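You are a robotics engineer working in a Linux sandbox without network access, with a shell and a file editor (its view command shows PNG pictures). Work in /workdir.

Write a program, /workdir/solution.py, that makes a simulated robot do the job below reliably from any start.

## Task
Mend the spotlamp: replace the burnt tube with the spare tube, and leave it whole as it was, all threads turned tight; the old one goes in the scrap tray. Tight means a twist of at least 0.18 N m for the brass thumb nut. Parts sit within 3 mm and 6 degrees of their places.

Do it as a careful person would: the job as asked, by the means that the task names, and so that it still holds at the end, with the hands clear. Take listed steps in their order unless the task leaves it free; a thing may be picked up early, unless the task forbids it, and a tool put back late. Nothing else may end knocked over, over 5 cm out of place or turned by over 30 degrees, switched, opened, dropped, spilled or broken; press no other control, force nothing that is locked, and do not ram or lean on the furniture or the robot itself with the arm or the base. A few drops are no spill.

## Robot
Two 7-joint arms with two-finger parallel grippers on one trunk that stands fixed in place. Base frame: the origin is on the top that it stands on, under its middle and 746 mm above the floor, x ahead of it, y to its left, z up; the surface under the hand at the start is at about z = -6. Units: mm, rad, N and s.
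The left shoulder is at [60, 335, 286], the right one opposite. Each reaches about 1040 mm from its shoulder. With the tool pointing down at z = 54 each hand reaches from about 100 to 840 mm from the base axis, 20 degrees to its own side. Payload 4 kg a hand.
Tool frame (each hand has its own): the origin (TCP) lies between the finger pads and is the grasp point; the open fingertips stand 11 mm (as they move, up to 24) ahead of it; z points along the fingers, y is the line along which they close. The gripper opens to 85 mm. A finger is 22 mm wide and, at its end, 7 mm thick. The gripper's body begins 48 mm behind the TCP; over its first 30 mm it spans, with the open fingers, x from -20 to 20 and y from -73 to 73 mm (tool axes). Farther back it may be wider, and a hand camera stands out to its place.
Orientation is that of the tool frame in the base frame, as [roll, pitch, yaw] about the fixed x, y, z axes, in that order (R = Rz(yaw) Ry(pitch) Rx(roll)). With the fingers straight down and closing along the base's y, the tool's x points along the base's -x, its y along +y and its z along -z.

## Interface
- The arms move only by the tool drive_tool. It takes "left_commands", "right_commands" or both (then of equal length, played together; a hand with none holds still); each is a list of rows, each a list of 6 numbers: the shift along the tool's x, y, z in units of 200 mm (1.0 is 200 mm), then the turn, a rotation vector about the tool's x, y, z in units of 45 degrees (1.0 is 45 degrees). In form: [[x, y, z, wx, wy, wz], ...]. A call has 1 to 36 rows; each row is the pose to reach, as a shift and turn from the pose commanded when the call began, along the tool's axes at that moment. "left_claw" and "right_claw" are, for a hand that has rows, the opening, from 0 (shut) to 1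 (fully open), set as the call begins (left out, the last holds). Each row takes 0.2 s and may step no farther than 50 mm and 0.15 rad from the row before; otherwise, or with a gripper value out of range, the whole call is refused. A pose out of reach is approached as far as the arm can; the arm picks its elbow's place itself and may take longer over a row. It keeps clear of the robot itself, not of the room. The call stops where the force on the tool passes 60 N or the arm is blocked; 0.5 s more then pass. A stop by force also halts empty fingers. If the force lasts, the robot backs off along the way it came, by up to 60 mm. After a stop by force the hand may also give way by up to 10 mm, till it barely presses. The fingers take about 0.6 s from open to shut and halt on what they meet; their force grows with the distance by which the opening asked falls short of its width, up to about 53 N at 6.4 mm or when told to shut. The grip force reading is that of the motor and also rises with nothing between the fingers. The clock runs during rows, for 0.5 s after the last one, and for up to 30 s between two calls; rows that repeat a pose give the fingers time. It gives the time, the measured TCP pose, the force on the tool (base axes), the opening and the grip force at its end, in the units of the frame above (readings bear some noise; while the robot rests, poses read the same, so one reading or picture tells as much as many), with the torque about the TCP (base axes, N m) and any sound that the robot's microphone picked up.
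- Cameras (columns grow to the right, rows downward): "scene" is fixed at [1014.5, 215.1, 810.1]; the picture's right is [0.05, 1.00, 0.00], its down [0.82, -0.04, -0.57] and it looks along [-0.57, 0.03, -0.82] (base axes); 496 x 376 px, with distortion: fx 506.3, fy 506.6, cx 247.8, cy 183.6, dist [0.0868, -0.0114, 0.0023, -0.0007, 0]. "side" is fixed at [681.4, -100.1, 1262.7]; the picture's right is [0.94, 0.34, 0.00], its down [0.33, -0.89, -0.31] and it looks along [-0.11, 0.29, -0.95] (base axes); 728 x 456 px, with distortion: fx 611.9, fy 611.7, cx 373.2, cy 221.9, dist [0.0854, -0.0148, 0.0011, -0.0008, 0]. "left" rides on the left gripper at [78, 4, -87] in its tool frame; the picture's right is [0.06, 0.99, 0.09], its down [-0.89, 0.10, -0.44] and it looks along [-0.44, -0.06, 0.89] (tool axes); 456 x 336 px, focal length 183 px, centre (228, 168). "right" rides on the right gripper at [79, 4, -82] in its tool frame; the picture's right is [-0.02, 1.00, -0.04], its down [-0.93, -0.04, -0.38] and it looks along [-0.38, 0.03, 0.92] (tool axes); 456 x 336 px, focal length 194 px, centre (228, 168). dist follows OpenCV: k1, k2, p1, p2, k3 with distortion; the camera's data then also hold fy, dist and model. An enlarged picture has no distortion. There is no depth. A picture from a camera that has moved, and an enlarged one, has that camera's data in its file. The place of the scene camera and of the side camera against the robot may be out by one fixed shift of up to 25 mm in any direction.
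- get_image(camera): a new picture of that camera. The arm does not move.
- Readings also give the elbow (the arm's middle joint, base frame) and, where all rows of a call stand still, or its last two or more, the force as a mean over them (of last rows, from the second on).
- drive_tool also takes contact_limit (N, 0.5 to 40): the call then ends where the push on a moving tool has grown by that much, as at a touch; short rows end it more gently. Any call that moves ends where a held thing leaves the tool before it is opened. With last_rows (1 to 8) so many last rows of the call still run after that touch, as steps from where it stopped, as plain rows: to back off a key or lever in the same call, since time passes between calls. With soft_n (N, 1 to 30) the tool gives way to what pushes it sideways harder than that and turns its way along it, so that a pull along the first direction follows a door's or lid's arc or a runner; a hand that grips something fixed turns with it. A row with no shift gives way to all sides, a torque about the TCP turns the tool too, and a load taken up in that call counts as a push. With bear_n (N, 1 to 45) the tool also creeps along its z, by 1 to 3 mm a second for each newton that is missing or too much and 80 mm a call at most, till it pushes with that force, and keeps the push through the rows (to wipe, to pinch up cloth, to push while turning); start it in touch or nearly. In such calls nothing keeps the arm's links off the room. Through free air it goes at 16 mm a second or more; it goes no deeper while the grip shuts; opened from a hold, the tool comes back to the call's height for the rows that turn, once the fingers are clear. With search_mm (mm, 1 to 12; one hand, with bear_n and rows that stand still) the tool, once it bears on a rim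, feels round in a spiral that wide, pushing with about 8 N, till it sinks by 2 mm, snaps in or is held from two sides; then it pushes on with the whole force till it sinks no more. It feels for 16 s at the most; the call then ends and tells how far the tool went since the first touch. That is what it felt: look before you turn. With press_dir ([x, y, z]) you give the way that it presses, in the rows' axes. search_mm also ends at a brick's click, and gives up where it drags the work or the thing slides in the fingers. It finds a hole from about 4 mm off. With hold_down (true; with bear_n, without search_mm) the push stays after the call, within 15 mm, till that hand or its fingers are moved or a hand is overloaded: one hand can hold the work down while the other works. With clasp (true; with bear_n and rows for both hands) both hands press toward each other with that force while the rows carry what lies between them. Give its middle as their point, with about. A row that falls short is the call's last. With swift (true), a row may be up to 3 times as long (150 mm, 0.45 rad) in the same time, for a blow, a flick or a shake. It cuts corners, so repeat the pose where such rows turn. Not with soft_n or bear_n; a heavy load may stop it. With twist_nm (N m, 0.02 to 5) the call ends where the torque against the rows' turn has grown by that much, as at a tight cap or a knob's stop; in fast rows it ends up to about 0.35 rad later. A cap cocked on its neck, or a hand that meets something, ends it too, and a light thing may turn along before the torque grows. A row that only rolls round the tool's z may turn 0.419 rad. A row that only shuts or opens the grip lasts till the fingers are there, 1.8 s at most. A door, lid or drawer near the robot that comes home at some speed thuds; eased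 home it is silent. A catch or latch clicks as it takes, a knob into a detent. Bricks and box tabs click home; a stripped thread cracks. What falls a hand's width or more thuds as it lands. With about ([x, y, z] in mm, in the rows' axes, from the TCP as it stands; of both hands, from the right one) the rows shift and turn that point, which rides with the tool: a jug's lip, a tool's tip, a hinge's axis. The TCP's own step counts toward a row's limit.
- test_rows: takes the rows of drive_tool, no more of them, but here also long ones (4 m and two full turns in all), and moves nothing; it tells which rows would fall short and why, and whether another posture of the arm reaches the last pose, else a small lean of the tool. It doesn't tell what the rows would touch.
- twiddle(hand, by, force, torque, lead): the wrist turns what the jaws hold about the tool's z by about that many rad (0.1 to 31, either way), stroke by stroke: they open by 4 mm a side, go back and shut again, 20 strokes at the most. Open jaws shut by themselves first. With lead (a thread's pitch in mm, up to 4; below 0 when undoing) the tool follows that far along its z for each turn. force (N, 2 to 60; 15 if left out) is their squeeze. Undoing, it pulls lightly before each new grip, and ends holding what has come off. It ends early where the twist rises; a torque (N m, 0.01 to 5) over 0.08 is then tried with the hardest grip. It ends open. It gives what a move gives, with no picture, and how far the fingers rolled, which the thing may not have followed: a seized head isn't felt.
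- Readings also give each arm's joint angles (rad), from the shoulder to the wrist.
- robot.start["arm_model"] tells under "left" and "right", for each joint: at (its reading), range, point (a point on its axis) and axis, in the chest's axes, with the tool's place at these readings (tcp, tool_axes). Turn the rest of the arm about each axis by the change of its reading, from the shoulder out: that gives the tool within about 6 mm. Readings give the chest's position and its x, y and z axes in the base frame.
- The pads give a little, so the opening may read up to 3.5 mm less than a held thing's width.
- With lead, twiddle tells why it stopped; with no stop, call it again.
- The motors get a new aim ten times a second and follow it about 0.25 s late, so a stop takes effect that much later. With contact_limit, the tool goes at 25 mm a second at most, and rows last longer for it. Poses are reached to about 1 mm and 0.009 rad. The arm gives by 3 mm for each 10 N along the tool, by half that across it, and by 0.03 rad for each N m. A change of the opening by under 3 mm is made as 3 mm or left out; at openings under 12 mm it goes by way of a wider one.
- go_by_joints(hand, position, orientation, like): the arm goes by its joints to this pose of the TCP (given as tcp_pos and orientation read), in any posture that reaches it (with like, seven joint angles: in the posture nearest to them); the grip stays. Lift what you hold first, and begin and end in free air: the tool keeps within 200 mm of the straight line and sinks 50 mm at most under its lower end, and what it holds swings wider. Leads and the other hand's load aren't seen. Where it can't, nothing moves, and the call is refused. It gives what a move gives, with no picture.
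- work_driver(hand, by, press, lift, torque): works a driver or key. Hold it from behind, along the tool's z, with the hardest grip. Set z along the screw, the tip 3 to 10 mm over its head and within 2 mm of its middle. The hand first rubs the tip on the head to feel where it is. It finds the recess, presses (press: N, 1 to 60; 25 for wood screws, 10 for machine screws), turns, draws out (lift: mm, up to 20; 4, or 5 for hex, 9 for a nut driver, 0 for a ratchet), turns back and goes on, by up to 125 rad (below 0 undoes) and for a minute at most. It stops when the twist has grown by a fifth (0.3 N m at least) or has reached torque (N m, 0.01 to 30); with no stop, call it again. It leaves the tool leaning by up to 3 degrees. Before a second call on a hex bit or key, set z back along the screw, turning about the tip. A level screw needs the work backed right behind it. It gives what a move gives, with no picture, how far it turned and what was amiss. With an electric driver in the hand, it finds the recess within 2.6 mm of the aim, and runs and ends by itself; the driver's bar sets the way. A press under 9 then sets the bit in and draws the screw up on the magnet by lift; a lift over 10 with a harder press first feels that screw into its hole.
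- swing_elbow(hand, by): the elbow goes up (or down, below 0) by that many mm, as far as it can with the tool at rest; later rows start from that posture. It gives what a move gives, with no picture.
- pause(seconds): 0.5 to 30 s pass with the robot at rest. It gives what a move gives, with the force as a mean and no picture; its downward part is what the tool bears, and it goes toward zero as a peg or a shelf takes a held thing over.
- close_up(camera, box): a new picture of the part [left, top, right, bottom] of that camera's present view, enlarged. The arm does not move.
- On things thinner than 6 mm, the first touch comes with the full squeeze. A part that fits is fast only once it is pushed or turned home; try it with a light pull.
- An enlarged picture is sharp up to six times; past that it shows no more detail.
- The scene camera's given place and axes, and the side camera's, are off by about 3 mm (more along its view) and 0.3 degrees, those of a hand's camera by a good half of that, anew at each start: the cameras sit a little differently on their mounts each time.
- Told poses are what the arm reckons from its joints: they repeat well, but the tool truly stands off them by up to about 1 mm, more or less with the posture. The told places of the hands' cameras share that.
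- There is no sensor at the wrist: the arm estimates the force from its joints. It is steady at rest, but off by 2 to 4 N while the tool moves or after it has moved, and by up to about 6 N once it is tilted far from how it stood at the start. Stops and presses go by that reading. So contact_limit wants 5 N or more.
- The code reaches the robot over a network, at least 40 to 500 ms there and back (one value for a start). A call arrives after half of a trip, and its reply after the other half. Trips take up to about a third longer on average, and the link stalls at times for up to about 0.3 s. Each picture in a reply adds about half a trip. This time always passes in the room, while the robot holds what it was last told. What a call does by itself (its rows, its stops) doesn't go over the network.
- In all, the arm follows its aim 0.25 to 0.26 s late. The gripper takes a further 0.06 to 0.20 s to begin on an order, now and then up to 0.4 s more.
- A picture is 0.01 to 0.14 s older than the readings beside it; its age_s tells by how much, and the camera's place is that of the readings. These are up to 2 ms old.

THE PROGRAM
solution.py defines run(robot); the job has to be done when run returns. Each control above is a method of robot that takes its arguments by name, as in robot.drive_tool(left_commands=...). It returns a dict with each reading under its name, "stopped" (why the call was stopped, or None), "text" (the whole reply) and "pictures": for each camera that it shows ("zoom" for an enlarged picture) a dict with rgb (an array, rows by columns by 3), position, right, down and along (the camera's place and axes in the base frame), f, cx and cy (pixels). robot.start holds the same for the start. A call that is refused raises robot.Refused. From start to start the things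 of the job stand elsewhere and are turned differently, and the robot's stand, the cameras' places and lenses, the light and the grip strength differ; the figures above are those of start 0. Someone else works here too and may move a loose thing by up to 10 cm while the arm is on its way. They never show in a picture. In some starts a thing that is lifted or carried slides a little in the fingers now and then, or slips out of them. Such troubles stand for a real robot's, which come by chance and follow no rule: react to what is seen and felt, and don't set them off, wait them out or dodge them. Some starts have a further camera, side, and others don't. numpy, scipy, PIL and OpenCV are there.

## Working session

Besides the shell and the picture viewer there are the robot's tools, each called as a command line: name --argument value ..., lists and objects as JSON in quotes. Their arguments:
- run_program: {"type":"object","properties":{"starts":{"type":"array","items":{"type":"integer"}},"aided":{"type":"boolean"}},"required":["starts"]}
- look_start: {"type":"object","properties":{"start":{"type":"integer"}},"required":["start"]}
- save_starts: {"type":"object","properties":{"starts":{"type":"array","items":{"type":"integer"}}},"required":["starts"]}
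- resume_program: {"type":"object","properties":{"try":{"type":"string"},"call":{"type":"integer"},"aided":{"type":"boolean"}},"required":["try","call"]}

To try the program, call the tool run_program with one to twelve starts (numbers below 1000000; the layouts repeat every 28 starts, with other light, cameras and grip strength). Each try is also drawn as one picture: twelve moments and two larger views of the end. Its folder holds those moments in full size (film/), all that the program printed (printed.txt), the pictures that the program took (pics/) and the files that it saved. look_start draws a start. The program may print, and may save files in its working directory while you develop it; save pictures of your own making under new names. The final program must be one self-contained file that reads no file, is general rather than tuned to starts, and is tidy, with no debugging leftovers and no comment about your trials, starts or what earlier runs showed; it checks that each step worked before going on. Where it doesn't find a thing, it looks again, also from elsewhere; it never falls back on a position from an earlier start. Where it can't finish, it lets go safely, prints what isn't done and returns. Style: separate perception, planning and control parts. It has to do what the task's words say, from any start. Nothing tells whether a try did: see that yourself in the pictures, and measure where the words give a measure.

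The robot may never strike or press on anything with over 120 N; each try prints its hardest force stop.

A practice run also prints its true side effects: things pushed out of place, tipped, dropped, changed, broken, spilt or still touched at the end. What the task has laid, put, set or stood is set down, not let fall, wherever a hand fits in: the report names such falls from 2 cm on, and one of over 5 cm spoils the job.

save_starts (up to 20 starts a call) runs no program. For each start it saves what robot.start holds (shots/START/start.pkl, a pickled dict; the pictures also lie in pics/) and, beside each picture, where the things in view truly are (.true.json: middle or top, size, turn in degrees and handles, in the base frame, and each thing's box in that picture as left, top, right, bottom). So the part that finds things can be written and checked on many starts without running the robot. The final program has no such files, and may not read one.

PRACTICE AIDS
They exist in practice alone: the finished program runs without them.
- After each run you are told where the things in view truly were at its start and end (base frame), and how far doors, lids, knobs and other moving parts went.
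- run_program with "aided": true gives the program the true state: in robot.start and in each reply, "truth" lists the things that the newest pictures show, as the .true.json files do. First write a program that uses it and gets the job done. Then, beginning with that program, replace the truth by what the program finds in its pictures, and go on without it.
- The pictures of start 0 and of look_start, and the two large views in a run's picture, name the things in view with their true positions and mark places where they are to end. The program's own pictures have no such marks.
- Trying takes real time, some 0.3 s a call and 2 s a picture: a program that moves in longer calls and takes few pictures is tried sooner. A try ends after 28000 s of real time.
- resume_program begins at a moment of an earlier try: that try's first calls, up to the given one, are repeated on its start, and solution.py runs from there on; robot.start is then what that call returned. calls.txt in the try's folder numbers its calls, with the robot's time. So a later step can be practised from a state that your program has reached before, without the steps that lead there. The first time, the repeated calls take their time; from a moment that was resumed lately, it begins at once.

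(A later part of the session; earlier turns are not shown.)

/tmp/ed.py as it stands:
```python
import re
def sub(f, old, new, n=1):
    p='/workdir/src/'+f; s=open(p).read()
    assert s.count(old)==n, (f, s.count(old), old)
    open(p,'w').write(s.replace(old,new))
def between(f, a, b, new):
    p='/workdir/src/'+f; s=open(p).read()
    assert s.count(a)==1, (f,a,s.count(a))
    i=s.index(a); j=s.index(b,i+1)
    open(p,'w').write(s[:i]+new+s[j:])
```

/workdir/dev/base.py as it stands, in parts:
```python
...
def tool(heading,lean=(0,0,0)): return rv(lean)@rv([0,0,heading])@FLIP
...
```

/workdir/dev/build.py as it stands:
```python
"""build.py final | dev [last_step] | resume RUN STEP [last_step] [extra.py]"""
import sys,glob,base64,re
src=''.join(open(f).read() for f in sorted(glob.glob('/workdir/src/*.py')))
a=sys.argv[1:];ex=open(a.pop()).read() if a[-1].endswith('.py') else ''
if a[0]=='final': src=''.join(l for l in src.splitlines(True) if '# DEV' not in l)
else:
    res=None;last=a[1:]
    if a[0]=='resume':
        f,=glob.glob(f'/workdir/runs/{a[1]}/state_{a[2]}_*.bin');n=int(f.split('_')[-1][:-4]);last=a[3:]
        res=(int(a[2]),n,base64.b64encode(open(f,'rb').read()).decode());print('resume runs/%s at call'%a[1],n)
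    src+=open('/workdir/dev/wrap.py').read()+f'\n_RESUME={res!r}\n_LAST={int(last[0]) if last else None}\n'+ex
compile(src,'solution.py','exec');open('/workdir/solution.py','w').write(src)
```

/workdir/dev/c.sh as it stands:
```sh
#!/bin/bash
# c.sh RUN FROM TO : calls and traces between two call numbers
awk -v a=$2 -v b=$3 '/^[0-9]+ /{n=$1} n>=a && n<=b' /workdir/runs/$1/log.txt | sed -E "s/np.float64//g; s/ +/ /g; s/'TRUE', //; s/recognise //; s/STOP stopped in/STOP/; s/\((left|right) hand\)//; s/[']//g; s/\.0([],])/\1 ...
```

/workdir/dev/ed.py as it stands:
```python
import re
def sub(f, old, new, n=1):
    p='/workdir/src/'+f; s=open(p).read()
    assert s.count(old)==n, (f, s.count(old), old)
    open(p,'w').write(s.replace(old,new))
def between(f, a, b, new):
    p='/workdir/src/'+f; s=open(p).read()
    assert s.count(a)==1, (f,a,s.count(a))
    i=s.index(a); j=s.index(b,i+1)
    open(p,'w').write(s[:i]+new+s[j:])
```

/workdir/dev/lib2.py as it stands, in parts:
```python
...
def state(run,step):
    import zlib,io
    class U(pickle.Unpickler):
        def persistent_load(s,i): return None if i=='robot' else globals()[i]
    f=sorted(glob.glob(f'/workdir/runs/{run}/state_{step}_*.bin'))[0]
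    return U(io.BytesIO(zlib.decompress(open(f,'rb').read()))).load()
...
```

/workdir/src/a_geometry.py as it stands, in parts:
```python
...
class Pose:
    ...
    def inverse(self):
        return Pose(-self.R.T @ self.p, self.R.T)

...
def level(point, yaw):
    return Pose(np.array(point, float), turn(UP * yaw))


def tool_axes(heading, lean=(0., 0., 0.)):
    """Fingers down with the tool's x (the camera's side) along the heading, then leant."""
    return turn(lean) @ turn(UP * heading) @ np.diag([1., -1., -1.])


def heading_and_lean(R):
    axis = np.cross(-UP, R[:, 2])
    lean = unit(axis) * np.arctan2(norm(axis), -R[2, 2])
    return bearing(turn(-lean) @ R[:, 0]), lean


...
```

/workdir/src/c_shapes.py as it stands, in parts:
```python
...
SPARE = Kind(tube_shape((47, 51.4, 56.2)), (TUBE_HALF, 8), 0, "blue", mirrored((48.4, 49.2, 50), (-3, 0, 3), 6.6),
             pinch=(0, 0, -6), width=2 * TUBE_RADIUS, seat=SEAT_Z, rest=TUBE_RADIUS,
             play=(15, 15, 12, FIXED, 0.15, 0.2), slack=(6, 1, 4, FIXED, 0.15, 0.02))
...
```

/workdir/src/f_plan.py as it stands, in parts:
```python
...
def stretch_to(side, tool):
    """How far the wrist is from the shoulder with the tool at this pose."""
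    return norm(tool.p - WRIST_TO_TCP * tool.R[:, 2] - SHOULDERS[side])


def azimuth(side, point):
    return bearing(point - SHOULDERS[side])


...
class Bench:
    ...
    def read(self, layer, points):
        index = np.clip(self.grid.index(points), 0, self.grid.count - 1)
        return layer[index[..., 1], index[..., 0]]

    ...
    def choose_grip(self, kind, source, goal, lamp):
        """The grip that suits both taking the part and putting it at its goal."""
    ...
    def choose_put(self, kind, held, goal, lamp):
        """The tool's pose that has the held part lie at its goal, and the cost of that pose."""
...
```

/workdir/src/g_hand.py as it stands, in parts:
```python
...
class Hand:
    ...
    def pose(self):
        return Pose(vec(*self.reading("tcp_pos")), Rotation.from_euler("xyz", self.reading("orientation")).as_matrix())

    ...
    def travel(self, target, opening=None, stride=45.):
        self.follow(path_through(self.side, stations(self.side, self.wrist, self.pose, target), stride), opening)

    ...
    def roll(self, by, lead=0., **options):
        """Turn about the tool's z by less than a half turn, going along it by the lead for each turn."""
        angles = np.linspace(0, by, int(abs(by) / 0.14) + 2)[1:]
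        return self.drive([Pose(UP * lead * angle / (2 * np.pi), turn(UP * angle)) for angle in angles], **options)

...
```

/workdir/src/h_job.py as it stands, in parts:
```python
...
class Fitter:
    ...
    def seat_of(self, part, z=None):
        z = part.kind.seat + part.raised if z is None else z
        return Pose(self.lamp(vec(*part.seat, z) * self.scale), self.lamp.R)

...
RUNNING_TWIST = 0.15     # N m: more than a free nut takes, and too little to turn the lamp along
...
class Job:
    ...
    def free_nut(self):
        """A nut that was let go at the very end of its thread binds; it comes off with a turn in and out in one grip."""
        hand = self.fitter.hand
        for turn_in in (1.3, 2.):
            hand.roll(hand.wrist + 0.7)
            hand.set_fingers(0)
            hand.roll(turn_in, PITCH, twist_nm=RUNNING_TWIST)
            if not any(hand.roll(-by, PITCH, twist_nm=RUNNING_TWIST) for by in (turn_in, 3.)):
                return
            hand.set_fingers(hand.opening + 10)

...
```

```bash
cd /workdir && cat > /tmp/e2.py <<'E'
exec(open('/workdir/dev/ed.py').read())
sub('h_job.py','''            hand.roll(hand.wrist + 0.7)
''','''            hand.travel(Pose(hand.pose.p, tool_axes(azimuth(hand.side, hand.pose.p) - 0.7)))
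''')
E
python3 /tmp/e2.py; sed -n '/def box_round/,/^$/p' src/b_vision.py; sed -n '/^def state/,/^def true/p' dev/lib2.py; cat > /tmp/g.py <<'E'
import sys; sys.argv=['x']
exec(open('/workdir/dev/lib2.py').read())
import time
np.set_printoptions(precision=2,suppress=True)
J=state('022_start26',7)
f=J['fitter'];b=f.bench
for p,yaw in [((907,248),37),((840,335),62),((808,335),69),((830,335),55),((830,335),90),((940,335),20),((700,335),80)]:
    src=level((*p,f.table+7.4),np.radians(yaw));t=time.time()
    g=b.choose_grip(SPARE,src,f.seat_of(J['spare']),f.lamp);tool=src*g
    put=b.choose_put(SPARE,g.inverse(),f.seat_of(J['spare']),f.lamp)
    low=tool([(x,y,23.6) for x in(-11,11) for y in (-18.4,18.4)])[:,2].min()-f.table
    print(p,yaw,'stretch %.0f'%stretch_to('left',tool),'z',g.R[:,2],'low %.1f'%low,'put lean',np.degrees(heading_and_lean(put[0].R)[1]),'cost %.0f'%put[1],'%.1fs'%(time.time()-t))
E
python3 /tmp/g.py
```

```text
    def box_round(self, points, margin):
        """The part of the picture, of its own proportions, that holds the points and a margin in mm."""
        points = np.atleast_2d(points)
        pixels = np.clip(self.project(points), 0, self.size)
        extent = np.ptp(pixels, axis=0) + 2 * margin * self.pixels_per_mm(points).max()
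        half = self.size / 2 * np.clip((extent / self.size).max(), 1 / 6, 0.95)
        middle = np.clip((pixels.min(0) + pixels.max(0)) / 2, half, self.size - half)
        return [int(round(x)) for x in (*(middle - half), *(middle + half))]

def state(run,step):
    import zlib,io
    class U(pickle.Unpickler):
        def persistent_load(s,i): return None if i=='robot' else globals()[i]
    f=sorted(glob.glob(f'/workdir/runs/{run}/state_{step}_*.bin'))[0]
    return U(io.BytesIO(zlib.decompress(open(f,'rb').read()))).load()
def true_things(s):
(907, 248) 37 stretch 707 z [ 0.66  0.   -0.75] low 1.2 put lean [ 35.52 -20.98   0.  ] cost 12 0.1s
(840, 335) 62 stretch 708 z [ 0.39 -0.06 -0.92] low 1.2 put lean [ 19.73 -11.66   0.  ] cost 12 0.1s
(808, 335) 69 stretch 709 z [-0.   -0.12 -0.99] low 1.3 put lean [ 0. -0.  0.] cost 12 0.1s
(830, 335) 55 stretch 704 z [ 0.39  0.   -0.92] low 1.2 put lean [ 19.73 -11.66   0.  ] cost 12 0.1s
(830, 335) 90 stretch 712 z [-0.   -0.18 -0.98] low 1.3 put lean [ 0. -0.  0.] cost 12 0.1s
(940, 335) 20 stretch 707 z [ 0.53  0.   -0.85] low 1.2 put lean [ 27.62 -16.32   0.  ] cost 12 0.1s
(700, 335) 80 stretch 640 z [ 0.  0. -1.] low 1.2 put lean [ 0. -0.  0.] cost 12 0.0s
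```

```bash
cd /workdir
python3 dev/build.py dev
```

```text
(no output)
```

run_program --starts '[1,3,6,10,19,22,26,27,8,24]' --aided true

```text
start 1: the program ran to its end; ended at 1260 s after 393 calls; force stops 0; side effects: none; picture: runs/023_start1/film.png
truly, at the start (base frame, mm): lamp housing middle [473.0, 382.0, 35.0], turned 44.0 degrees; tube middle [495.0, 359.0, 34.0], turned 44.0 degrees; spare tube middle [729.0, 273.0, 2.0], turned 29.0 degrees; tube middle [451.0, 404.0, 34.0], turned 44.0 degrees; tube retainer middle [473.0, 382.0, 48.0], turned 44.0 degrees; filter screen middle [473.0, 382.0, 65.0], turned 44.0 degrees; safety grille middle [473.0, 382.0, 73.0], turned 44.0 degrees; brass thumb nut middle [411.0, 321.0, 71.0], turned 44.0 degrees; brass thumb nut middle [536.0, 442.0, 71.0], turned 44.0 degrees; burnt tube middle [473.0, 382.0, 34.0], turned 44.0 degrees; scrap top [655.0, 559.0, -2.0], turned -87.0 degrees; spotlamp leaflet middle [362.0, 527.0, 122.0], turned 50.0 degrees; ointment mill leaflet middle [143.0, 632.0, 122.0], turned -129.0 degrees; scrap tray middle [655.0, 559.0, 8.0], turned -87.0 degrees
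truly, at the end (base frame, mm): lamp housing middle [471.0, 383.0, 35.0], turned 45.0 degrees; tube middle [493.0, 360.0, 34.0], turned 45.0 degrees; spare tube middle [471.0, 383.0, 34.0], turned 45.0 degrees; tube middle [448.0, 405.0, 34.0], turned 45.0 degrees; tube retainer middle [470.0, 383.0, 48.0], turned 45.0 degrees; filter screen middle [470.0, 384.0, 65.0], turned 45.0 degrees; safety grille middle [470.0, 383.0, 73.0], turned 45.0 degrees; brass thumb nut middle [409.0, 322.0, 71.0], turned -56.0 degrees; brass thumb nut middle [532.0, 444.0, 71.0], turned -40.0 degrees; burnt tube middle [662.0, 560.0, 5.0], turned 3.0 degrees; scrap top [655.0, 559.0, -2.0], turned -87.0 degrees; spotlamp leaflet middle [362.0, 527.0, 122.0], turned 50.0 degrees
Setback: the tube retainer has left the fingers.
Setback: the spare tube is no longer where it was.
The far thumb nut is tight.
The near thumb nut is tight.
The spotlamp is mended.

start 3: the program ran to its end; ended at 1515 s after 371 calls; force stops 0; side effects: none; picture: runs/023_start3/film.png
truly, at the start (base frame, mm): lamp housing middle [542.0, 249.0, 39.0], turned 39.0 degrees; tube middle [561.0, 224.0, 38.0], turned 39.0 degrees; spare tube middle [807.0, 370.0, 19.0], turned 72.0 degrees; tube middle [522.0, 274.0, 38.0], turned 39.0 degrees; tube retainer middle [542.0, 249.0, 53.0], turned 39.0 degrees; filter screen middle [542.0, 249.0, 70.0], turned 39.0 degrees; safety grille middle [542.0, 249.0, 78.0], turned 39.0 degrees; brass thumb nut middle [474.0, 195.0, 76.0], turned 39.0 degrees; brass thumb nut middle [609.0, 303.0, 76.0], turned -154.0 degrees; burnt tube middle [542.0, 249.0, 38.0], turned 39.0 degrees; scrap top [678.0, 439.0, 3.0], turned 53.0 degrees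; spotlamp leaflet middle [414.0, 532.0, 137.0], turned 42.0 degrees; scrap tray middle [678.0, 439.0, 13.0], turned 53.0 degrees; tube rest middle [808.0, 369.0, 9.0], turned 72.0 degrees
truly, at the end (base frame, mm): lamp housing middle [537.0, 209.0, 39.0], turned -9.0 degrees; tube middle [533.0, 177.0, 38.0], turned -9.0 degrees; spare tube middle [538.0, 208.0, 38.0], turned 171.0 degrees; tube middle [542.0, 240.0, 38.0], turned -9.0 degrees; tube retainer middle [537.0, 209.0, 53.0], turned -9.0 degrees; filter screen middle [536.0, 209.0, 70.0], turned -9.0 degrees; safety grille middle [537.0, 209.0, 78.0], turned -9.0 degrees; brass thumb nut middle [452.0, 223.0, 76.0], turned -144.0 degrees; brass thumb nut middle [622.0, 195.0, 76.0], turned -144.0 degrees; burnt tube middle [679.0, 438.0, 10.0], turned -37.0 degrees; scrap top [679.0, 438.0, 3.0], turned 53.0 degrees; spotlamp leaflet middle [414.0, 532.0, 137.0], turned 42.0 degrees
The far thumb nut is tight.
The near thumb nut is tight.
The spotlamp is mended.

start 6: the program ran to its end; ended at 1430 s after 417 calls; force stops 0; side effects: none; picture: runs/023_start6/film.png
truly, at the start (base frame, mm): lamp housing middle [608.0, -8.0, 38.0], turned 50.0 degrees; tube middle [632.0, -29.0, 37.0], turned 50.0 degrees; spare tube middle [709.0, 248.0, 4.0], turned 49.0 degrees; tube middle [583.0, 13.0, 37.0], turned 50.0 degrees; tube retainer middle [608.0, -8.0, 52.0], turned 50.0 degrees; filter screen middle [608.0, -8.0, 69.0], turned 50.0 degrees; safety grille middle [608.0, -8.0, 77.0], turned 50.0 degrees; brass thumb nut middle [551.0, -75.0, 75.0], turned 50.0 degrees; brass thumb nut middle [665.0, 59.0, 77.0], turned 38.0 degrees; burnt tube middle [608.0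, -8.0, 37.0], turned 50.0 degrees; scrap top [878.0, 231.0, 0.0], turned 36.0 degrees; spotlamp leaflet middle [551.0, 323.0, 124.0], turned 33.0 degrees; ointment mill leaflet middle [385.0, 502.0, 124.0], turned -149.0 degrees
truly, at the end (base frame, mm): lamp housing middle [621.0, -27.0, 38.0], turned 25.0 degrees; tube middle [635.0, -56.0, 37.0], turned 25.0 degrees; spare tube middle [622.0, -27.0, 37.0], turned 25.0 degrees; tube middle [609.0, 3.0, 37.0], turned 25.0 degrees; tube retainer middle [622.0, -27.0, 52.0], turned 25.0 degrees; filter screen middle [621.0, -27.0, 69.0], turned 25.0 degrees; safety grille middle [622.0, -26.0, 77.0], turned 25.0 degrees; brass thumb nut middle [541.0, -63.0, 75.0], turned -73.0 degrees; brass thumb nut middle [702.0, 10.0, 75.0], turned -95.0 degrees; burnt tube middle [888.0, 241.0, 8.0], turned -55.0 degrees; scrap top [879.0, 231.0, 0.0], turned 36.0 degrees; spotlamp leaflet middle [551.0, 323.0, 124.0], turned 33.0 degrees
The far thumb nut is tight.
The near thumb nut is tight.
The spotlamp is mended.

start 10: the program ran to its end; ended at 1486 s after 417 calls; force stops 0; side effects: none; picture: runs/023_start10/film.png
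truly, at the start (base frame, mm): lamp housing middle [629.0, -26.0, 40.0], turned -52.0 degrees; tube middle [604.0, -45.0, 39.0], turned -52.0 degrees; spare tube middle [681.0, -190.0, 7.0], turned 162.0 degrees; tube middle [654.0, -6.0, 39.0], turned -52.0 degrees; tube retainer middle [629.0, -26.0, 53.0], turned -52.0 degrees; filter screen middle [629.0, -26.0, 70.0], turned -52.0 degrees; safety grille middle [629.0, -26.0, 78.0], turned -52.0 degrees; brass thumb nut middle [576.0, 43.0, 77.0], turned -52.0 degrees; brass thumb nut middle [682.0, -94.0, 77.0], turned -52.0 degrees; burnt tube middle [629.0, -26.0, 39.0], turned -52.0 degrees; scrap top [833.0, 11.0, 3.0], turned 16.0 degrees; spotlamp leaflet middle [586.0, 215.0, 133.0], turned 11.0 degrees; ointment mill leaflet middle [434.0, 414.0, 133.0], turned -166.0 degrees
truly, at the end (base frame, mm): lamp housing middle [633.0, -20.0, 40.0], turned -67.0 degrees; tube middle [604.0, -32.0, 39.0], turned -67.0 degrees; spare tube middle [633.0, -20.0, 39.0], turned 113.0 degrees; tube middle [662.0, -7.0, 39.0], turned -67.0 degrees; tube retainer middle [633.0, -20.0, 53.0], turned -67.0 degrees; filter screen middle [633.0, -19.0, 70.0], turned -67.0 degrees; safety grille middle [633.0, -19.0, 78.0], turned -67.0 degrees; brass thumb nut middle [599.0, 60.0, 76.0], turned 152.0 degrees; brass thumb nut middle [667.0, -100.0, 76.0], turned 155.0 degrees; burnt tube middle [850.0, 19.0, 10.0], turned 106.0 degrees; scrap top [832.0, 12.0, 3.0], turned 16.0 degrees; spotlamp leaflet middle [586.0, 215.0, 133.0], turned 11.0 degrees; ointment mill leaflet middle [434.0, 414.0, 133.0], turned -166.0 degrees; mill frame middle [384.0, 702.0, 62.0], turned -166.0 degrees
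The far thumb nut is tight.
Setback: the lamp has been moved.
The near thumb nut is tight.
The spotlamp is mended.

start 19: the program ran to its end; ended at 1331 s after 423 calls; force stops 0; side effects: none; picture: runs/023_start19/film.png
truly, at the start (base frame, mm): lamp housing middle [655.0, 34.0, 40.0], turned 31.0 degrees; tube middle [672.0, 5.0, 39.0], turned 31.0 degrees; spare tube middle [822.0, 240.0, 5.0], turned -132.0 degrees; tube middle [638.0, 63.0, 39.0], turned 31.0 degrees; tube retainer middle [655.0, 34.0, 54.0], turned 31.0 degrees; filter screen middle [655.0, 34.0, 72.0], turned 31.0 degrees; safety grille middle [655.0, 34.0, 81.0], turned 31.0 degrees; brass thumb nut middle [576.0, -13.0, 80.0], turned 166.0 degrees; brass thumb nut middle [734.0, 81.0, 80.0], turned -159.0 degrees; burnt tube middle [655.0, 34.0, 39.0], turned 31.0 degrees; scrap top [681.0, 319.0, 1.0], turned -86.0 degrees; spotlamp leaflet middle [487.0, 422.0, 122.0], turned 44.0 degrees; scrap tray middle [681.0, 319.0, 12.0], turned -86.0 degrees; ointment mill leaflet middle [269.0, 531.0, 122.0], turned -142.0 degrees
truly, at the end (base frame, mm): lamp housing middle [637.0, 48.0, 40.0], turned 48.0 degrees; tube middle [662.0, 26.0, 39.0], turned 48.0 degrees; spare tube middle [637.0, 48.0, 39.0], turned -132.0 degrees; tube middle [612.0, 71.0, 39.0], turned 48.0 degrees; tube retainer middle [637.0, 47.0, 54.0], turned 47.0 degrees; filter screen middle [637.0, 48.0, 72.0], turned 48.0 degrees; safety grille middle [637.0, 48.0, 80.0], turned 48.0 degrees; brass thumb nut middle [575.0, -20.0, 79.0], turned 92.0 degrees; brass thumb nut middle [699.0, 115.0, 79.0], turned 53.0 degrees; burnt tube middle [682.0, 319.0, 9.0], turned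 4.0 degrees; scrap top [681.0, 319.0, 1.0], turned -86.0 degrees
The far thumb nut is tight.
The near thumb nut is tight.
The spotlamp is mended.

start 22: the program ran to its end; ended at 1198 s after 382 calls; force stops 0; side effects: none; picture: runs/023_start22/film.png
truly, at the start (base frame, mm): lamp housing middle [661.0, 153.0, 34.0], turned 31.0 degrees; tube middle [677.0, 125.0, 33.0], turned 31.0 degrees; spare tube middle [812.0, 272.0, 1.0], turned -141.0 degrees; tube middle [645.0, 179.0, 33.0], turned 31.0 degrees; tube retainer middle [661.0, 153.0, 47.0], turned 31.0 degrees; filter screen middle [661.0, 153.0, 64.0], turned 31.0 degrees; safety grille middle [661.0, 153.0, 72.0], turned 31.0 degrees; brass thumb nut middle [587.0, 108.0, 72.0], turned 155.0 degrees; brass thumb nut middle [735.0, 197.0, 70.0], turned 31.0 degrees; burnt tube middle [661.0, 152.0, 33.0], turned 31.0 degrees; scrap top [748.0, 419.0, -3.0], turned -174.0 degrees; spotlamp leaflet middle [435.0, 431.0, 129.0], turned 42.0 degrees; ointment mill leaflet middle [245.0, 575.0, 129.0], turned -138.0 degrees
truly, at the end (base frame, mm): lamp housing middle [658.0, 249.0, 34.0], turned -58.0 degrees; tube middle [631.0, 233.0, 33.0], turned -58.0 degrees; spare tube middle [658.0, 250.0, 33.0], turned 122.0 degrees; tube middle [684.0, 266.0, 33.0], turned -58.0 degrees; tube retainer middle [658.0, 250.0, 47.0], turned -58.0 degrees; filter screen middle [658.0, 249.0, 64.0], turned -58.0 degrees; safety grille middle [657.0, 250.0, 72.0], turned -58.0 degrees; brass thumb nut middle [612.0, 322.0, 70.0], turned -20.0 degrees; brass thumb nut middle [704.0, 176.0, 70.0], turned -62.0 degrees; burnt tube middle [749.0, 418.0, 4.0], turned -84.0 degrees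; scrap top [749.0, 419.0, -3.0], turned -174.0 degrees; spotlamp leaflet middle [435.0, 431.0, 129.0], turned 42.0 degrees; scrap tray middle [749.0, 419.0, 7.0], turned -174.0 degrees
The far thumb nut is tight.
The near thumb nut is tight.
The spotlamp is mended.

start 26: the program ran to its end; ended at 1493 s after 410 calls; force stops 0; side effects: none; picture: runs/023_start26/film.png
truly, at the start (base frame, mm): lamp housing middle [603.0, 260.0, 39.0], turned 59.0 degrees; tube middle [632.0, 243.0, 38.0], turned 59.0 degrees; spare tube middle [907.0, 248.0, 4.0], turned 37.0 degrees; tube middle [574.0, 277.0, 38.0], turned 59.0 degrees; tube retainer middle [603.0, 260.0, 53.0], turned 59.0 degrees; filter screen middle [603.0, 260.0, 71.0], turned 59.0 degrees; safety grille middle [603.0, 260.0, 80.0], turned 59.0 degrees; brass thumb nut middle [556.0, 181.0, 78.0], turned -85.0 degrees; brass thumb nut middle [649.0, 339.0, 80.0], turned 59.0 degrees; burnt tube middle [603.0, 260.0, 38.0], turned 59.0 degrees; scrap top [792.0, 399.0, 0.0], turned 137.0 degrees; spotlamp leaflet middle [441.0, 452.0, 127.0], turned 41.0 degrees; ointment mill leaflet middle [261.0, 605.0, 127.0], turned -140.0 degrees
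truly, at the end (base frame, mm): lamp housing middle [603.0, 260.0, 39.0], turned 59.0 degrees; tube middle [632.0, 243.0, 38.0], turned 59.0 degrees; spare tube middle [603.0, 260.0, 38.0], turned 59.0 degrees; tube middle [574.0, 277.0, 38.0], turned 59.0 degrees; tube retainer middle [603.0, 261.0, 53.0], turned 59.0 degrees; filter screen middle [603.0, 260.0, 71.0], turned 59.0 degrees; safety grille middle [604.0, 260.0, 80.0], turned 59.0 degrees; brass thumb nut middle [556.0, 181.0, 78.0], turned -177.0 degrees; brass thumb nut middle [650.0, 339.0, 78.0], turned -82.0 degrees; burnt tube middle [792.0, 399.0, 8.0], turned 46.0 degrees; scrap top [792.0, 399.0, 0.0], turned 136.0 degrees; spotlamp leaflet middle [441.0, 452.0, 127.0], turned 41.0 degrees
Setback: the tube retainer has left the fingers.
Setback: the spare tube is no longer where it was.
The far thumb nut is tight.
The near thumb nut is tight.
The spotlamp is mended.

start 27: the program ran to its end; ended at 1225 s after 383 calls; force stops 0; side effects: none; picture: runs/023_start27/film.png
truly, at the start (base frame, mm): lamp housing middle [504.0, 178.0, 35.0], turned 2.0 degrees; tube middle [505.0, 146.0, 34.0], turned 2.0 degrees; spare tube middle [833.0, 177.0, 1.0], turned -74.0 degrees; tube middle [503.0, 210.0, 34.0], turned 2.0 degrees; tube retainer middle [504.0, 178.0, 48.0], turned 2.0 degrees; filter screen middle [504.0, 178.0, 65.0], turned 2.0 degrees; safety grille middle [504.0, 178.0, 74.0], turned 2.0 degrees; brass thumb nut middle [416.0, 175.0, 72.0], turned 155.0 degrees; brass thumb nut middle [592.0, 181.0, 73.0], turned 13.0 degrees; burnt tube middle [504.0, 178.0, 34.0], turned 2.0 degrees; scrap top [758.0, 305.0, -3.0], turned -61.0 degrees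; spotlamp leaflet middle [508.0, 431.0, 122.0], turned 32.0 degrees; ointment mill leaflet middle [264.0, 551.0, 122.0], turned -144.0 degrees; scrap tray middle [758.0, 305.0, 8.0], turned -61.0 degrees
truly, at the end (base frame, mm): lamp housing middle [504.0, 178.0, 35.0], turned 2.0 degrees; tube middle [505.0, 145.0, 34.0], turned 2.0 degrees; spare tube middle [505.0, 177.0, 34.0], turned 2.0 degrees; tube middle [503.0, 209.0, 34.0], turned 2.0 degrees; tube retainer middle [505.0, 178.0, 48.0], turned 2.0 degrees; filter screen middle [504.0, 178.0, 65.0], turned 2.0 degrees; safety grille middle [504.0, 178.0, 74.0], turned 2.0 degrees; brass thumb nut middle [416.0, 175.0, 72.0], turned 178.0 degrees; brass thumb nut middle [592.0, 180.0, 72.0], turned -140.0 degrees; burnt tube middle [760.0, 306.0, 5.0], turned 29.0 degrees; scrap top [758.0, 304.0, -3.0], turned -61.0 degrees; spotlamp leaflet middle [508.0, 431.0, 122.0], turned 32.0 degrees
Setback: the safety grille has left the fingers.
Setback: the fingers met something on their way to the spare tube.
The far thumb nut is tight.
The near thumb nut is tight.
The spotlamp is mended.

start 8: the program ran to its end; ended at 1009 s after 493 calls; force stops 0; side effects: none; picture: runs/023_start8/film.png
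truly, at the start (base frame, mm): lamp housing middle [574.0, -79.0, 39.0], turned 69.0 degrees; tube middle [605.0, -91.0, 38.0], turned 69.0 degrees; spare tube middle [737.0, -44.0, 4.0], turned 127.0 degrees; tube middle [542.0, -67.0, 38.0], turned 69.0 degrees; tube retainer middle [574.0, -79.0, 53.0], turned 69.0 degrees; filter screen middle [574.0, -79.0, 71.0], turned 69.0 degrees; safety grille middle [574.0, -79.0, 80.0], turned 69.0 degrees; brass thumb nut middle [541.0, -165.0, 78.0], turned 69.0 degrees; brass thumb nut middle [607.0, 7.0, 78.0], turned 69.0 degrees; burnt tube middle [574.0, -79.0, 38.0], turned 69.0 degrees; scrap top [826.0, 57.0, 0.0], turned 19.0 degrees; spotlamp leaflet middle [614.0, 235.0, 133.0], turned 16.0 degrees; ointment mill leaflet middle [419.0, 449.0, 133.0], turned -165.0 degrees
truly, at the end (base frame, mm): lamp housing middle [574.0, -79.0, 39.0], turned 69.0 degrees; tube middle [606.0, -91.0, 38.0], turned 69.0 degrees; spare tube middle [434.0, -242.0, 4.0], turned -156.0 degrees; tube middle [543.0, -67.0, 38.0], turned 69.0 degrees; tube retainer middle [395.0, -57.0, 7.0], turned 69.0 degrees; filter screen middle [251.0, -51.0, 8.0], turned 69.0 degrees; safety grille middle [395.0, -58.0, 11.0], turned 69.0 degrees; brass thumb nut middle [363.0, -203.0, 4.0], turned -45.0 degrees; brass thumb nut middle [709.0, -146.0, 4.0], turned 36.0 degrees; burnt tube middle [844.0, 59.0, 8.0], turned 109.0 degrees; scrap top [826.0, 57.0, 0.0], turned 19.0 degrees; ointment mill leaflet middle [419.0, 449.0, 133.0], turned -165.0 degrees; gear guard middle [121.0, 596.0, 56.0], turned -165.0 degrees; gear guard middle [65.0, 581.0, 56.0], turned 15.0 degrees; mill frame middle [345.0, 726.0, 62.0], turned -165.0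 degrees
Setback: the lamp housing is not to be found.
Setback: the lamp housing is not to be found.
Setback: the lamp housing is not to be found.
Setback: the lamp housing is not to be found.
Setback: the lamp housing is not to be found.
Not done: fit the spare tube; put back the tube retainer; put back the filter screen; put back the safety grille; screw the far thumb nut tight; screw the near thumb nut tight.

start 24: the program ran to its end; ended at 1387 s after 397 calls; force stops 0; side effects: none; picture: runs/023_start24/film.png
truly, at the start (base frame, mm): lamp housing middle [516.0, 190.0, 32.0], turned 57.0 degrees; tube middle [543.0, 172.0, 31.0], turned 57.0 degrees; spare tube middle [810.0, 218.0, -1.0], turned 47.0 degrees; tube middle [489.0, 207.0, 31.0], turned 57.0 degrees; tube retainer middle [516.0, 190.0, 46.0], turned 57.0 degrees; filter screen middle [516.0, 190.0, 63.0], turned 57.0 degrees; safety grille middle [516.0, 190.0, 71.0], turned 57.0 degrees; brass thumb nut middle [468.0, 117.0, 70.0], turned 103.0 degrees; brass thumb nut middle [564.0, 263.0, 71.0], turned 149.0 degrees; burnt tube middle [516.0, 190.0, 31.0], turned 57.0 degrees; scrap top [663.0, 360.0, -5.0], turned -11.0 degrees; spotlamp leaflet middle [494.0, 536.0, 130.0], turned 42.0 degrees; scrap tray middle [663.0, 360.0, 5.0], turned -11.0 degrees; ointment mill leaflet middle [250.0, 642.0, 130.0], turned -140.0 degrees
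truly, at the end (base frame, mm): lamp housing middle [511.0, 188.0, 32.0], turned 54.0 degrees; tube middle [538.0, 169.0, 31.0], turned 54.0 degrees; spare tube middle [512.0, 188.0, 31.0], turned 55.0 degrees; tube middle [485.0, 207.0, 31.0], turned 54.0 degrees; tube retainer middle [512.0, 188.0, 46.0], turned 54.0 degrees; filter screen middle [512.0, 188.0, 63.0], turned 54.0 degrees; safety grille middle [511.0, 187.0, 71.0], turned 54.0 degrees; brass thumb nut middle [460.0, 117.0, 69.0], turned -135.0 degrees; brass thumb nut middle [562.0, 259.0, 69.0], turned -84.0 degrees; burnt tube middle [663.0, 360.0, 2.0], turned 80.0 degrees; scrap top [663.0, 360.0, -5.0], turned -11.0 degrees
The far thumb nut is tight.
The near thumb nut is tight.
The spotlamp is mended.
```

```bash
cd /workdir; for s in 22 3 6; do echo "--- $s"; n=$(grep -m1 '== step 11' runs/023_start$s/log.txt | awk '{print $NF}'); W=330 dev/c.sh 023_start$s $n 9999 | grep -E 'twidd|GRILLE|raised' | sed -E 's/ t ([0-9]+)\.?[0-9]? / t\1 /; s/ d \[.* col [0-9.]+//; s/lead: -?1.0//; s/force: //; s/torque: //; s/twidd . 0//; s/ w [0-9.]+ g [0-9.]+//; s/ j1 [-0-9.]+//' ; done
```

```text
--- 22
 * #53 GRILLE [660.97 153.4 59.49] yaw 32.6 tilt 0.1 ([660 154 72] 32 0 58.0)
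323  {by: 15 25 0.15 } t834 [732.6 201.3 92.8] h-139.1 [-0.4 -0.9] F [-1.3 0.1 -0.2] Tz 0.04 j 2.108 [rolled: 14.992]
326  {by: 15 25 0.15 } t896 [733.7 202.2 91.6] h-179.0 [ 0.3 -0.1] F [-1.4 0 0.3] Tz -0.03 j 2.773 [rolled: 13.265]
329  {by: 15 25 0.15 } t925 [734.5 201.3 91.3] h-122.1 [ 0.1 -0.1] F [-1.2 -0.4 -0.9] Tz 0.02 j 1.838 STOP TORQUE [rolled: 2.496]
330  {by: 0.35 60 0.22 } t931 [734.7 200.6 91.3] h-141.8 [ 0. -0.1] F [-0.6 -0.8 -1.1] Tz 0.06 j 2.164 [rolled: 0.349]
331  {by: 0.35 60 0.22 } t937 [734.3 200.3 91.5] h-162.3 [ 0. -0.1] F [-0.6 -0.9 0.6] Tz 0.07 j 2.503 [rolled: 0.349]
335  {by: 0.35 60 0.22 } t960 [735.5 200.5 92] h-130.0 [-0. -0.] F [-1.6 0.1 -0.2] Tz -0.03 j 1.97 [rolled: 0.349]
336  {by: 0.35 60 0.22 } t974 [734.9 200 92.8] h-145.9 [-0.1 0.2] F [-0.4 -1.7 -0.1] Tz 0.05 j 2.236 STOP TORQUE [rolled: 0.017]
337  {by: 0.2 60 0.32 } t979 [734.2 200 92.8] h-157.4 [-0. 0.2] F [-1.2 0.2 0.2] Tz 0.04 j 2.424 [rolled: 0.209]
 * raised 0.000
 * #61 GRILLE [669.46 157.26 54.54] yaw 33.5 tilt 7.5 ([672 262 72] -45 0 58.0)
 * #62 GRILLE [672.99 261.58 59.97] yaw 135.7 tilt 0.3 ([672 262 72] -45 0 58.0)
370  {by: 15 25 0.15 } t1082 [611.9 322.3 92.8] h-139.6 [-0. -0.8] F [-1.5 0.4 -0.4] Tz 0.06 j 2.061 [rolled: 14.992]
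372  {by: 15 25 0.15 } t1143 [612.1 321.6 89.9] h160.2 [-0.6 -0.2] F [-3.3 0.5 -0.3] Tz 0.06 j 2.962 [rolled: 13.614]
373  {by: 15 25 0.15 } t1168 [611.7 322 89.5] h-117.8 [-0.8 0.2] F [-1.7 -0.1 0.7] Tz 0.03 j 1.738 STOP TORQUE [rolled: 2.356]
374  {by: 0.35 60 0.22 } t1180 [611.6 322.4 88.7] h-123.3 [-0.8 0.4] F [-2 0.5 0.1] Tz 0.02 j 1.822 STOP TORQUE [rolled: 0.017]
375  {by: 0.2 60 0.32 } t1186 [611.9 322.4 88.9] h-134.6 [-0.9 0.4] F [-1.6 -1 -0.8] Tz 0.09 j 1.99 [rolled: 0.209]
 * raised 0.000
--- 3
 * #53 GRILLE [541.42 247.4 64.42] yaw 39.1 tilt 0.3 ([541 247 78] 39 0 64.0)
311  {by: 15 25 0.15 } t1034 [607.6 301.5 99.5] h-139.8 [-0.2 -0.6] F [-0.6 -0.8 -0.6] Tz -0.02 j 2.028 [rolled: 14.992]
313  {by: 15 25 0.15 } t1095 [606.4 303 98.7] h159.7 [0.6 0.3] F [-0.8 -1.3 -1.5] Tz 0.17 j 2.929 [rolled: 13.614]
315  {by: 15 25 0.15 } t1167 [606.3 304.2 96.9] h-159.9 [-0.1 -0.8] F [-0.4 -0.4 1.1] Tz 0.14 j 2.311 [rolled: 14.992]
317  {by: 15 25 0.15 } t1193 [606.2 303 97.3] h-61.4 [0.1 0.3] F [0 -1.2 0.1] Tz -0.03 j 0.866 STOP TORQUE [rolled: 2.286]
318  {by: 0.35 60 0.22 } t1206 [605.7 302.6 97.1] h-67.4 [0.3 0.3] F [-0.1 -0.1 -0.1] Tz 0.01 j 0.949 STOP TORQUE [rolled: 0.017]
319  {by: 0.2 60 0.32 } t1211 [605.3 302.5 98] h-78.8 [0.3 0.3] F [-0.2 -1.3 -0.5] Tz 0.12 j 1.115 [rolled: 0.209]
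 * raised 1.358
 * #61 GRILLE [534.42 252.18 63.12] yaw 34.8 tilt 6.9 ([529 261 78] 30 0 64.0)
 * #62 GRILLE [529.83 260.64 64.31] yaw 29.3 tilt 0.3 ([529 261 78] 30 0 64.0)
352  {by: 15 25 0.15 } t1317 [454.9 220.2 99.1] h-169.6 [-0.1 -0. ] F [-0.2 -0.6 0.2] Tz -0.02 j 2.058 [rolled: 14.992]
354  {by: 15 25 0.15 } t1379 [455.7 221.3 96.7] h130.1 [-0. -0.1] F [-0.4 -1.3 -1] Tz 0.07 j 2.916 [rolled: 13.614]
358  {by: 15 25 0.15 } t1441 [453.8 219.5 96.4] h129.8 [-0.1 -0. ] F [-0.8 0.2 0.1] Tz 0.18 j 2.918 [rolled: 12.566]
360  {by: 15 25 0.15 } t1483 [452.2 221.3 95.9] h-130.5 [ 0.2 -0.3] F [-0.1 -0.3 0.4] Tz -0.02 j 1.499 STOP TORQUE [rolled: 5.201]
361  {by: 0.35 60 0.22 } t1495 [451.5 221.6 95.6] h-131.5 [ 0.2 -0.4] F [-0.3 -0.6 -0.4] Tz 0.08 j 1.511 STOP TORQUE [rolled: 0.017]
362  {by: 0.2 60 0.32 } t1500 [451.5 222.6 96.6] h-142.8 [ 0.2 -0.6] F [-0.2 -0.5 0.6] Tz 0.14 j 1.667 [rolled: 0.209]
 * raised 0.917
--- 6
 * #56 GRILLE [607.37 -8.58 63.61] yaw 51.3 tilt 0.4 ([608 -8 77] 51 0 63.0)
359  {by: 15 25 0.15 } t983 [664.6 59.7 99] h-170.3 [-0.4 0.2] F [-2 -1.4 0.2] Tz 0.05 j 2.342 [rolled: 14.992]
362  {by: 15 25 0.15 } t1045 [663.8 59.5 97.1] h159.8 [-0.1 0. ] F [-2.6 -0.9 -0.6] Tz 0.2 j 2.831 [rolled: 13.09]
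364  {by: 15 25 0.15 } t1111 [663.8 60 94.9] h-65.1 [1. 0.4] F [-0.4 0 0] Tz 0.11 j 0.649 STOP TORQUE [rolled: 10.996]
365  {by: 0.35 60 0.22 } t1123 [663.6 60.5 94.6] h-66.9 [0.8 0.6] F [-2.3 -1.1 -0.3] Tz 0.04 j 0.681 STOP TORQUE [rolled: 0.017]
366  {by: 0.2 60 0.32 } t1137 [664.6 60.5 95.2] h-82.3 [0.7 0.3] F [-0.4 -0.4 -0.9] Tz 0.21 j 0.929 [rolled: 0.209]
 * raised 0.346
 * #64 GRILLE [607.03 -7.26 63.31] yaw 45.9 tilt 1.1 ([602 -2 77] 46 0 63.0)
 * #65 GRILLE [602.51 -2.59 63.73] yaw 46.1 tilt 0.3 ([602 -2 77] 46 0 63.0)
401  {by: 15 25 0.15 } t1256 [540.8 -65.9 98.7] h-169.6 [0.5 0.2] F [-2.1 0.9 -0.8] Tz 0.09 j 1.988 [rolled: 14.992]
403  {by: 15 25 0.15 } t1318 [541.1 -65.4 96.7] h140.5 [-0.2 0.2] F [0.7 -0.8 0.3] Tz 0.15 j 2.779 [rolled: 13.439]
406  {by: 15 25 0.15 } t1386 [541.1 -65.5 95] h-64.1 [ 0.1 -0.2] F [0.1 -1.1 -0.1] Tz 0.23 j 0.346 STOP TORQUE [rolled: 10.559]
407  {by: 0.35 60 0.22 } t1399 [541.7 -65 94.8] h-88.5 [ 0.3 -0.1] F [-0.2 -0.5 -0.5] Tz 0.08 j 0.721 [rolled: 0.349]
409  {by: 0.35 60 0.22 } t1413 [541.6 -65.8 94.5] h-96.8 [ 0.5 -0.1] F [-1.8 -0.2 -1.5] Tz 0.26 j 0.846 STOP TORQUE [rolled: 0]
410  {by: 0.2 60 0.32 } t1419 [540.9 -65.5 94.5] h-108.3 [ 0.6 -0.1] F [0.1 -0.3 -1.4] Tz 0.16 j 1.023 [rolled: 0.209]
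 * raised 0.589
```

```bash
cd /workdir && n=$(grep -m1 '== step 7' runs/023_start8/log.txt | awk '{print $NF}'); W=170 dev/c.sh 023_start8 $((n+8)) $((n+32)); grep HOUSING runs/023_start8/log.txt | head -1 | cut -c1-170
```

```text
201 drive r 9 {contac: 6.5} t 684.1 [736.2 -46.5 21.9] h-52.8 [ 3.5 -6.2] F [-1.2 -1.8 0.1] Tz 0.05 w 24.1 g 0.0 j -1.281 j1 0.8 
 * short -0.560 [ 0.7 -0.49] False
202 drive r 2 t 685.1 [734.7 -45.3 23.3] h-52.5 [ 4. -5.7] F [-1.4 -1.7 0.4] Tz -0.06 w 24.1 g 0.1 j -1.272 j1 0.8 
203 drive r 2 t 686.0 [736.2 -45.9 21.9] h-52.5 [ 4. -5.7] F [-0.7 -2.4 -0.3] Tz -0.07 w 24.1 g 0.0 j -1.271 j1 0.8 
204 drive r 2 t 687.0 [735.2 -46 22.4] h-52.5 [ 4. -5.7] F [-2 0.1 -0.6] Tz -0.12 w 24.1 g 0.0 j -1.271 j1 0.8 
205 drive r 3 {right_: 0.14} t 688.4 [735.2 -46.1 22.3] h-52.5 [ 4. -5.7] F [-1.9 0.2 -0.7] Tz -0.13 w 15.7 g 20.6 j -1.271 j1 0.8 
206 drive r 5 {contac: 10} t 689.9 [735.3 -46.1 44.5] h-52.5 [ 4. -5.7] F [-0.1 -1.2 -0.4] Tz 0.0 w 15.7 g 20.9 j -1.272 j1 0.8 
207 drive r 26 t 695.7 [562.3 -111.9 136.5] h69.1 [-0.3 0.1] F [-2.4 0.2 0] Tz 0.07 w 15.7 g 20.9 j 0.555 j1 0.6 
 * #32 HOUSING [574.63 -79.21 -4.78] yaw 69.2 tilt 0.0 d [ 0.17 -0.22 -0.46] sup 0.57 col 0.92 ([574 -79 39] 69 0 -4.0)
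210 drive r 8 t 699.1 [564.7 -86.7 180.4] h26.5 [ 0. -0.1] F [-2.1 -0.8 -2.2] Tz -0.04 w 15.7 g 20.9 j -0.103 j1 0.8 
 * rated [((1.16) array([575. -79. -4.])) ((0.66) array([579. -71. -5.])) ((0.6) array([597. -44. -4.]))]
215 drive r 8 t 702.0 [562.4 -112.8 135.6] h69.0 [0. 0.] F [-2.5 -2.2 1.2] Tz 0.02 w 15.7 g 20.7 j 0.564 j1 0.6 
 * #33 HOUSING [574.59 -79.14 -4.81] yaw 69.2 tilt 0.0 d [ 0.14 0.1 -0.45] sup 0.56 col 0.92 ([574 -79 39] 69 0 -4.0)
218 drive r 9 t 705.6 [568.2 -60.4 310.4] h112.4 [ 0.2 -0. ] F [-1.7 0.1 -0.7] Tz -0.04 w 15.7 g 20.4 j 1.262 j1 0.7 
 * rated [((1.05) array([575. -79. -4.])) ((0.52) array([ 804. -107. -4.])) ((0.45) array([791. 66. -4.]))]
223 drive r 9 t 709.8 [563.2 -113.4 136.1] h69.3 [-0.1 0.3] F [-1.2 0.4 0.9] Tz -0.05 w 15.7 g 20.1 j 0.564 j1 0.6 
 * #34 HOUSING [574.55 -79.15 -4.83] yaw 69.2 tilt 0.0 d [-0.17 0.09 -0.35] sup 0.57 col 0.71 ([574 -79 39] 69 0 -4.0)
  * #23 recognise HOUSING [574.36 -79.29  -4.52] yaw 69.2 tilt 0.0 d [-0.02  0.17 -0.19] sup 0.78 col 0.97 ('TRUE', [574.0, -79.0, 39.0], 69.0, 0, -4.0)
```

```bash
cd /workdir && python3 dev/lib2.py 023_start8 23 32 && sed -n '/^class View/,/^class Shape/p' src/b_vision.py | head -95;  sed -n '/^def match_edges/,/^def misses/p' src/b_vision.py
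```

```text
class View:
    """A picture with its camera. `mount` is the camera's error: a shift and a turn in its axes."""

    def __init__(self, picture, mount=None, tool=None, opening=85., light=None):
        self.rgb = np.asarray(picture["rgb"])
        self.size = vec(*self.rgb.shape[1::-1])
        self.told_eye = np.array(picture["position"], float)
        axes = np.column_stack([picture["right"], picture["down"], picture["along"]])
        self.told_axes = Rotation.from_matrix(axes).as_matrix()
        self.focal = vec(picture["f"], picture.get("fy", picture["f"]))
        self.centre = vec(picture["cx"], picture["cy"]) - 0.5
        dist = picture.get("dist")
        self.radial = (0., 0.) if dist is None else tuple(dist[:2])
        self.tool, self.opening = tool, opening
        self.smooth = cv2.GaussianBlur(self.rgb.astype(np.float32), (0, 0), 0.7)
        self.light = light or np.percentile(self.smooth.max(2), 70)
        self.remount(np.zeros(6) if mount is None else mount)

    def remount(self, mount):
        self.mount = mount
        self.eye = self.told_eye + self.told_axes @ mount[:3]
        self.axes = self.told_axes @ turn(mount[3:])

    def _bulge(self, xy):
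        r2 = np.minimum((xy ** 2).sum(-1, keepdims=True), 2.)
        return 1 + self.radial[0] * r2 + self.radial[1] * r2 ** 2

    def project(self, points):
        local = (np.asarray(points, float) - self.eye) @ self.axes
        xy = local[..., :2] / np.maximum(local[..., 2:], 1e-3)
        return xy * self._bulge(xy) * self.focal + self.centre

    def ray(self, pixel):
        xy = seen = (np.asarray(pixel, float) - self.centre) / self.focal
        for _ in range(4):
            xy = seen / self._bulge(xy)
        return unit(np.concatenate([xy, np.ones_like(xy[..., :1])], -1) @ self.axes.T)

    def on_plane(self, pixel, z):
        ray = self.ray(pixel)
        return self.eye + ray * (z - self.eye[2]) / np.minimum(ray[..., 2:], -1e-3)

    def pixels_per_mm(self, points):
        return self.focal[0] / np.maximum((points - self.eye) @ self.axes[:, 2], 1.)

    def shows(self, points, border=3):
        pixels = self.project(points)
        shown = ((pixels > border) & (pixels < self.size - 1 - border)).all(-1)
        if self.tool is not None:
            local = self.tool.inverse()
            shown[shown] = ~blocked(local(points[shown]), local(self.eye), hand_boxes(self.opening))
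        return shown

    def box_round(self, points, margin):
        """The part of the picture, of its own proportions, that holds the points and a margin in mm."""
        points = np.atleast_2d(points)
        pixels = np.clip(self.project(points), 0, self.size)
        extent = np.ptp(pixels, axis=0) + 2 * margin * self.pixels_per_mm(points).max()
        half = self.size / 2 * np.clip((extent / self.size).max(), 1 / 6, 0.95)
        middle = np.clip((pixels.min(0) + pixels.max(0)) / 2, half, self.size - half)
        return [int(round(x)) for x in (*(middle - half), *(middle + half))]

    def colours(self, pixels):
        flat = np.clip(pixels.reshape(-1, 2), -1e4, 1e4).astype(np.float32)
        grid = np.resize(flat, (len(flat) // 512 + 1, 512, 2))
        values = cv2.remap(self.smooth, grid, None, cv2.INTER_LINEAR, borderMode=cv2.BORDER_REPLICATE)
        return values.reshape(-1, 3)[:len(flat)].reshape(pixels.shape[:-1] + (3,))


class Shape:
def match_edges(shape, pose, scale, view, reach):
    """Seek the picture's edge across each model edge, up to `reach` mm to either side."""
    local, tangents, numbers = shape.outline(pose.inverse()(view.eye) / scale)
    shown = view.shows(pose(local * scale))
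    if shown.sum() < 4:
        return None
    local, tangents, numbers = local[shown], tangents[shown], numbers[shown]
    points = pose(local * scale)
    pixels = view.project(points)
    along = unit(view.project(points + 0.1 * tangents @ pose.R.T) - pixels)
    normals = along[:, ::-1] * (1, -1)
    span = np.clip(reach * view.pixels_per_mm(points), 1.5, 40)[:, None]
    steps = np.arange(-np.ceil(span.max()) - 1, np.ceil(span.max()) + 1.1, 0.5)
    lines = pixels[:, None] + steps[:, None] * normals[:, None]
    profile = np.mean([view.colours(lines + k * along[:, None]) for k in (-1.5, 0, 1.5)], 0)
    change = profile[:, 2:] - profile[:, :-2]
    grey = change.mean(2, keepdims=True)
    strength = np.hypot(grey[..., 0], 1.2 * norm(change - grey, axis=2))
    strength *= np.sqrt(150 / (profile[:, 1:-1].mean(2) + 30))
    before, here, after, steps = strength[:, :-2], strength[:, 1:-1], strength[:, 2:], steps[2:-2]
    peaks = (here >= before) & (here > after) & (np.abs(steps) <= span)
    best = (peaks * np.sqrt(here) * np.exp(-0.7 * (steps / span) ** 2)).argmax(1)
    pick = np.arange(len(best)), best
    bend = np.maximum(2 * here[pick] - before[pick] - after[pick], 1e-6)
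    offsets = steps[best] + np.clip(0.25 * (after[pick] - before[pick]) / bend, -0.25, 0.25)
    weights = peaks[pick] * np.clip((here[pick] - 2.5) / 6, 0, 1)
    return Matches(view, local, normals, pixels + offsets[:, None] * normals, weights, numbers)


def misses(found, pose, scale):
```

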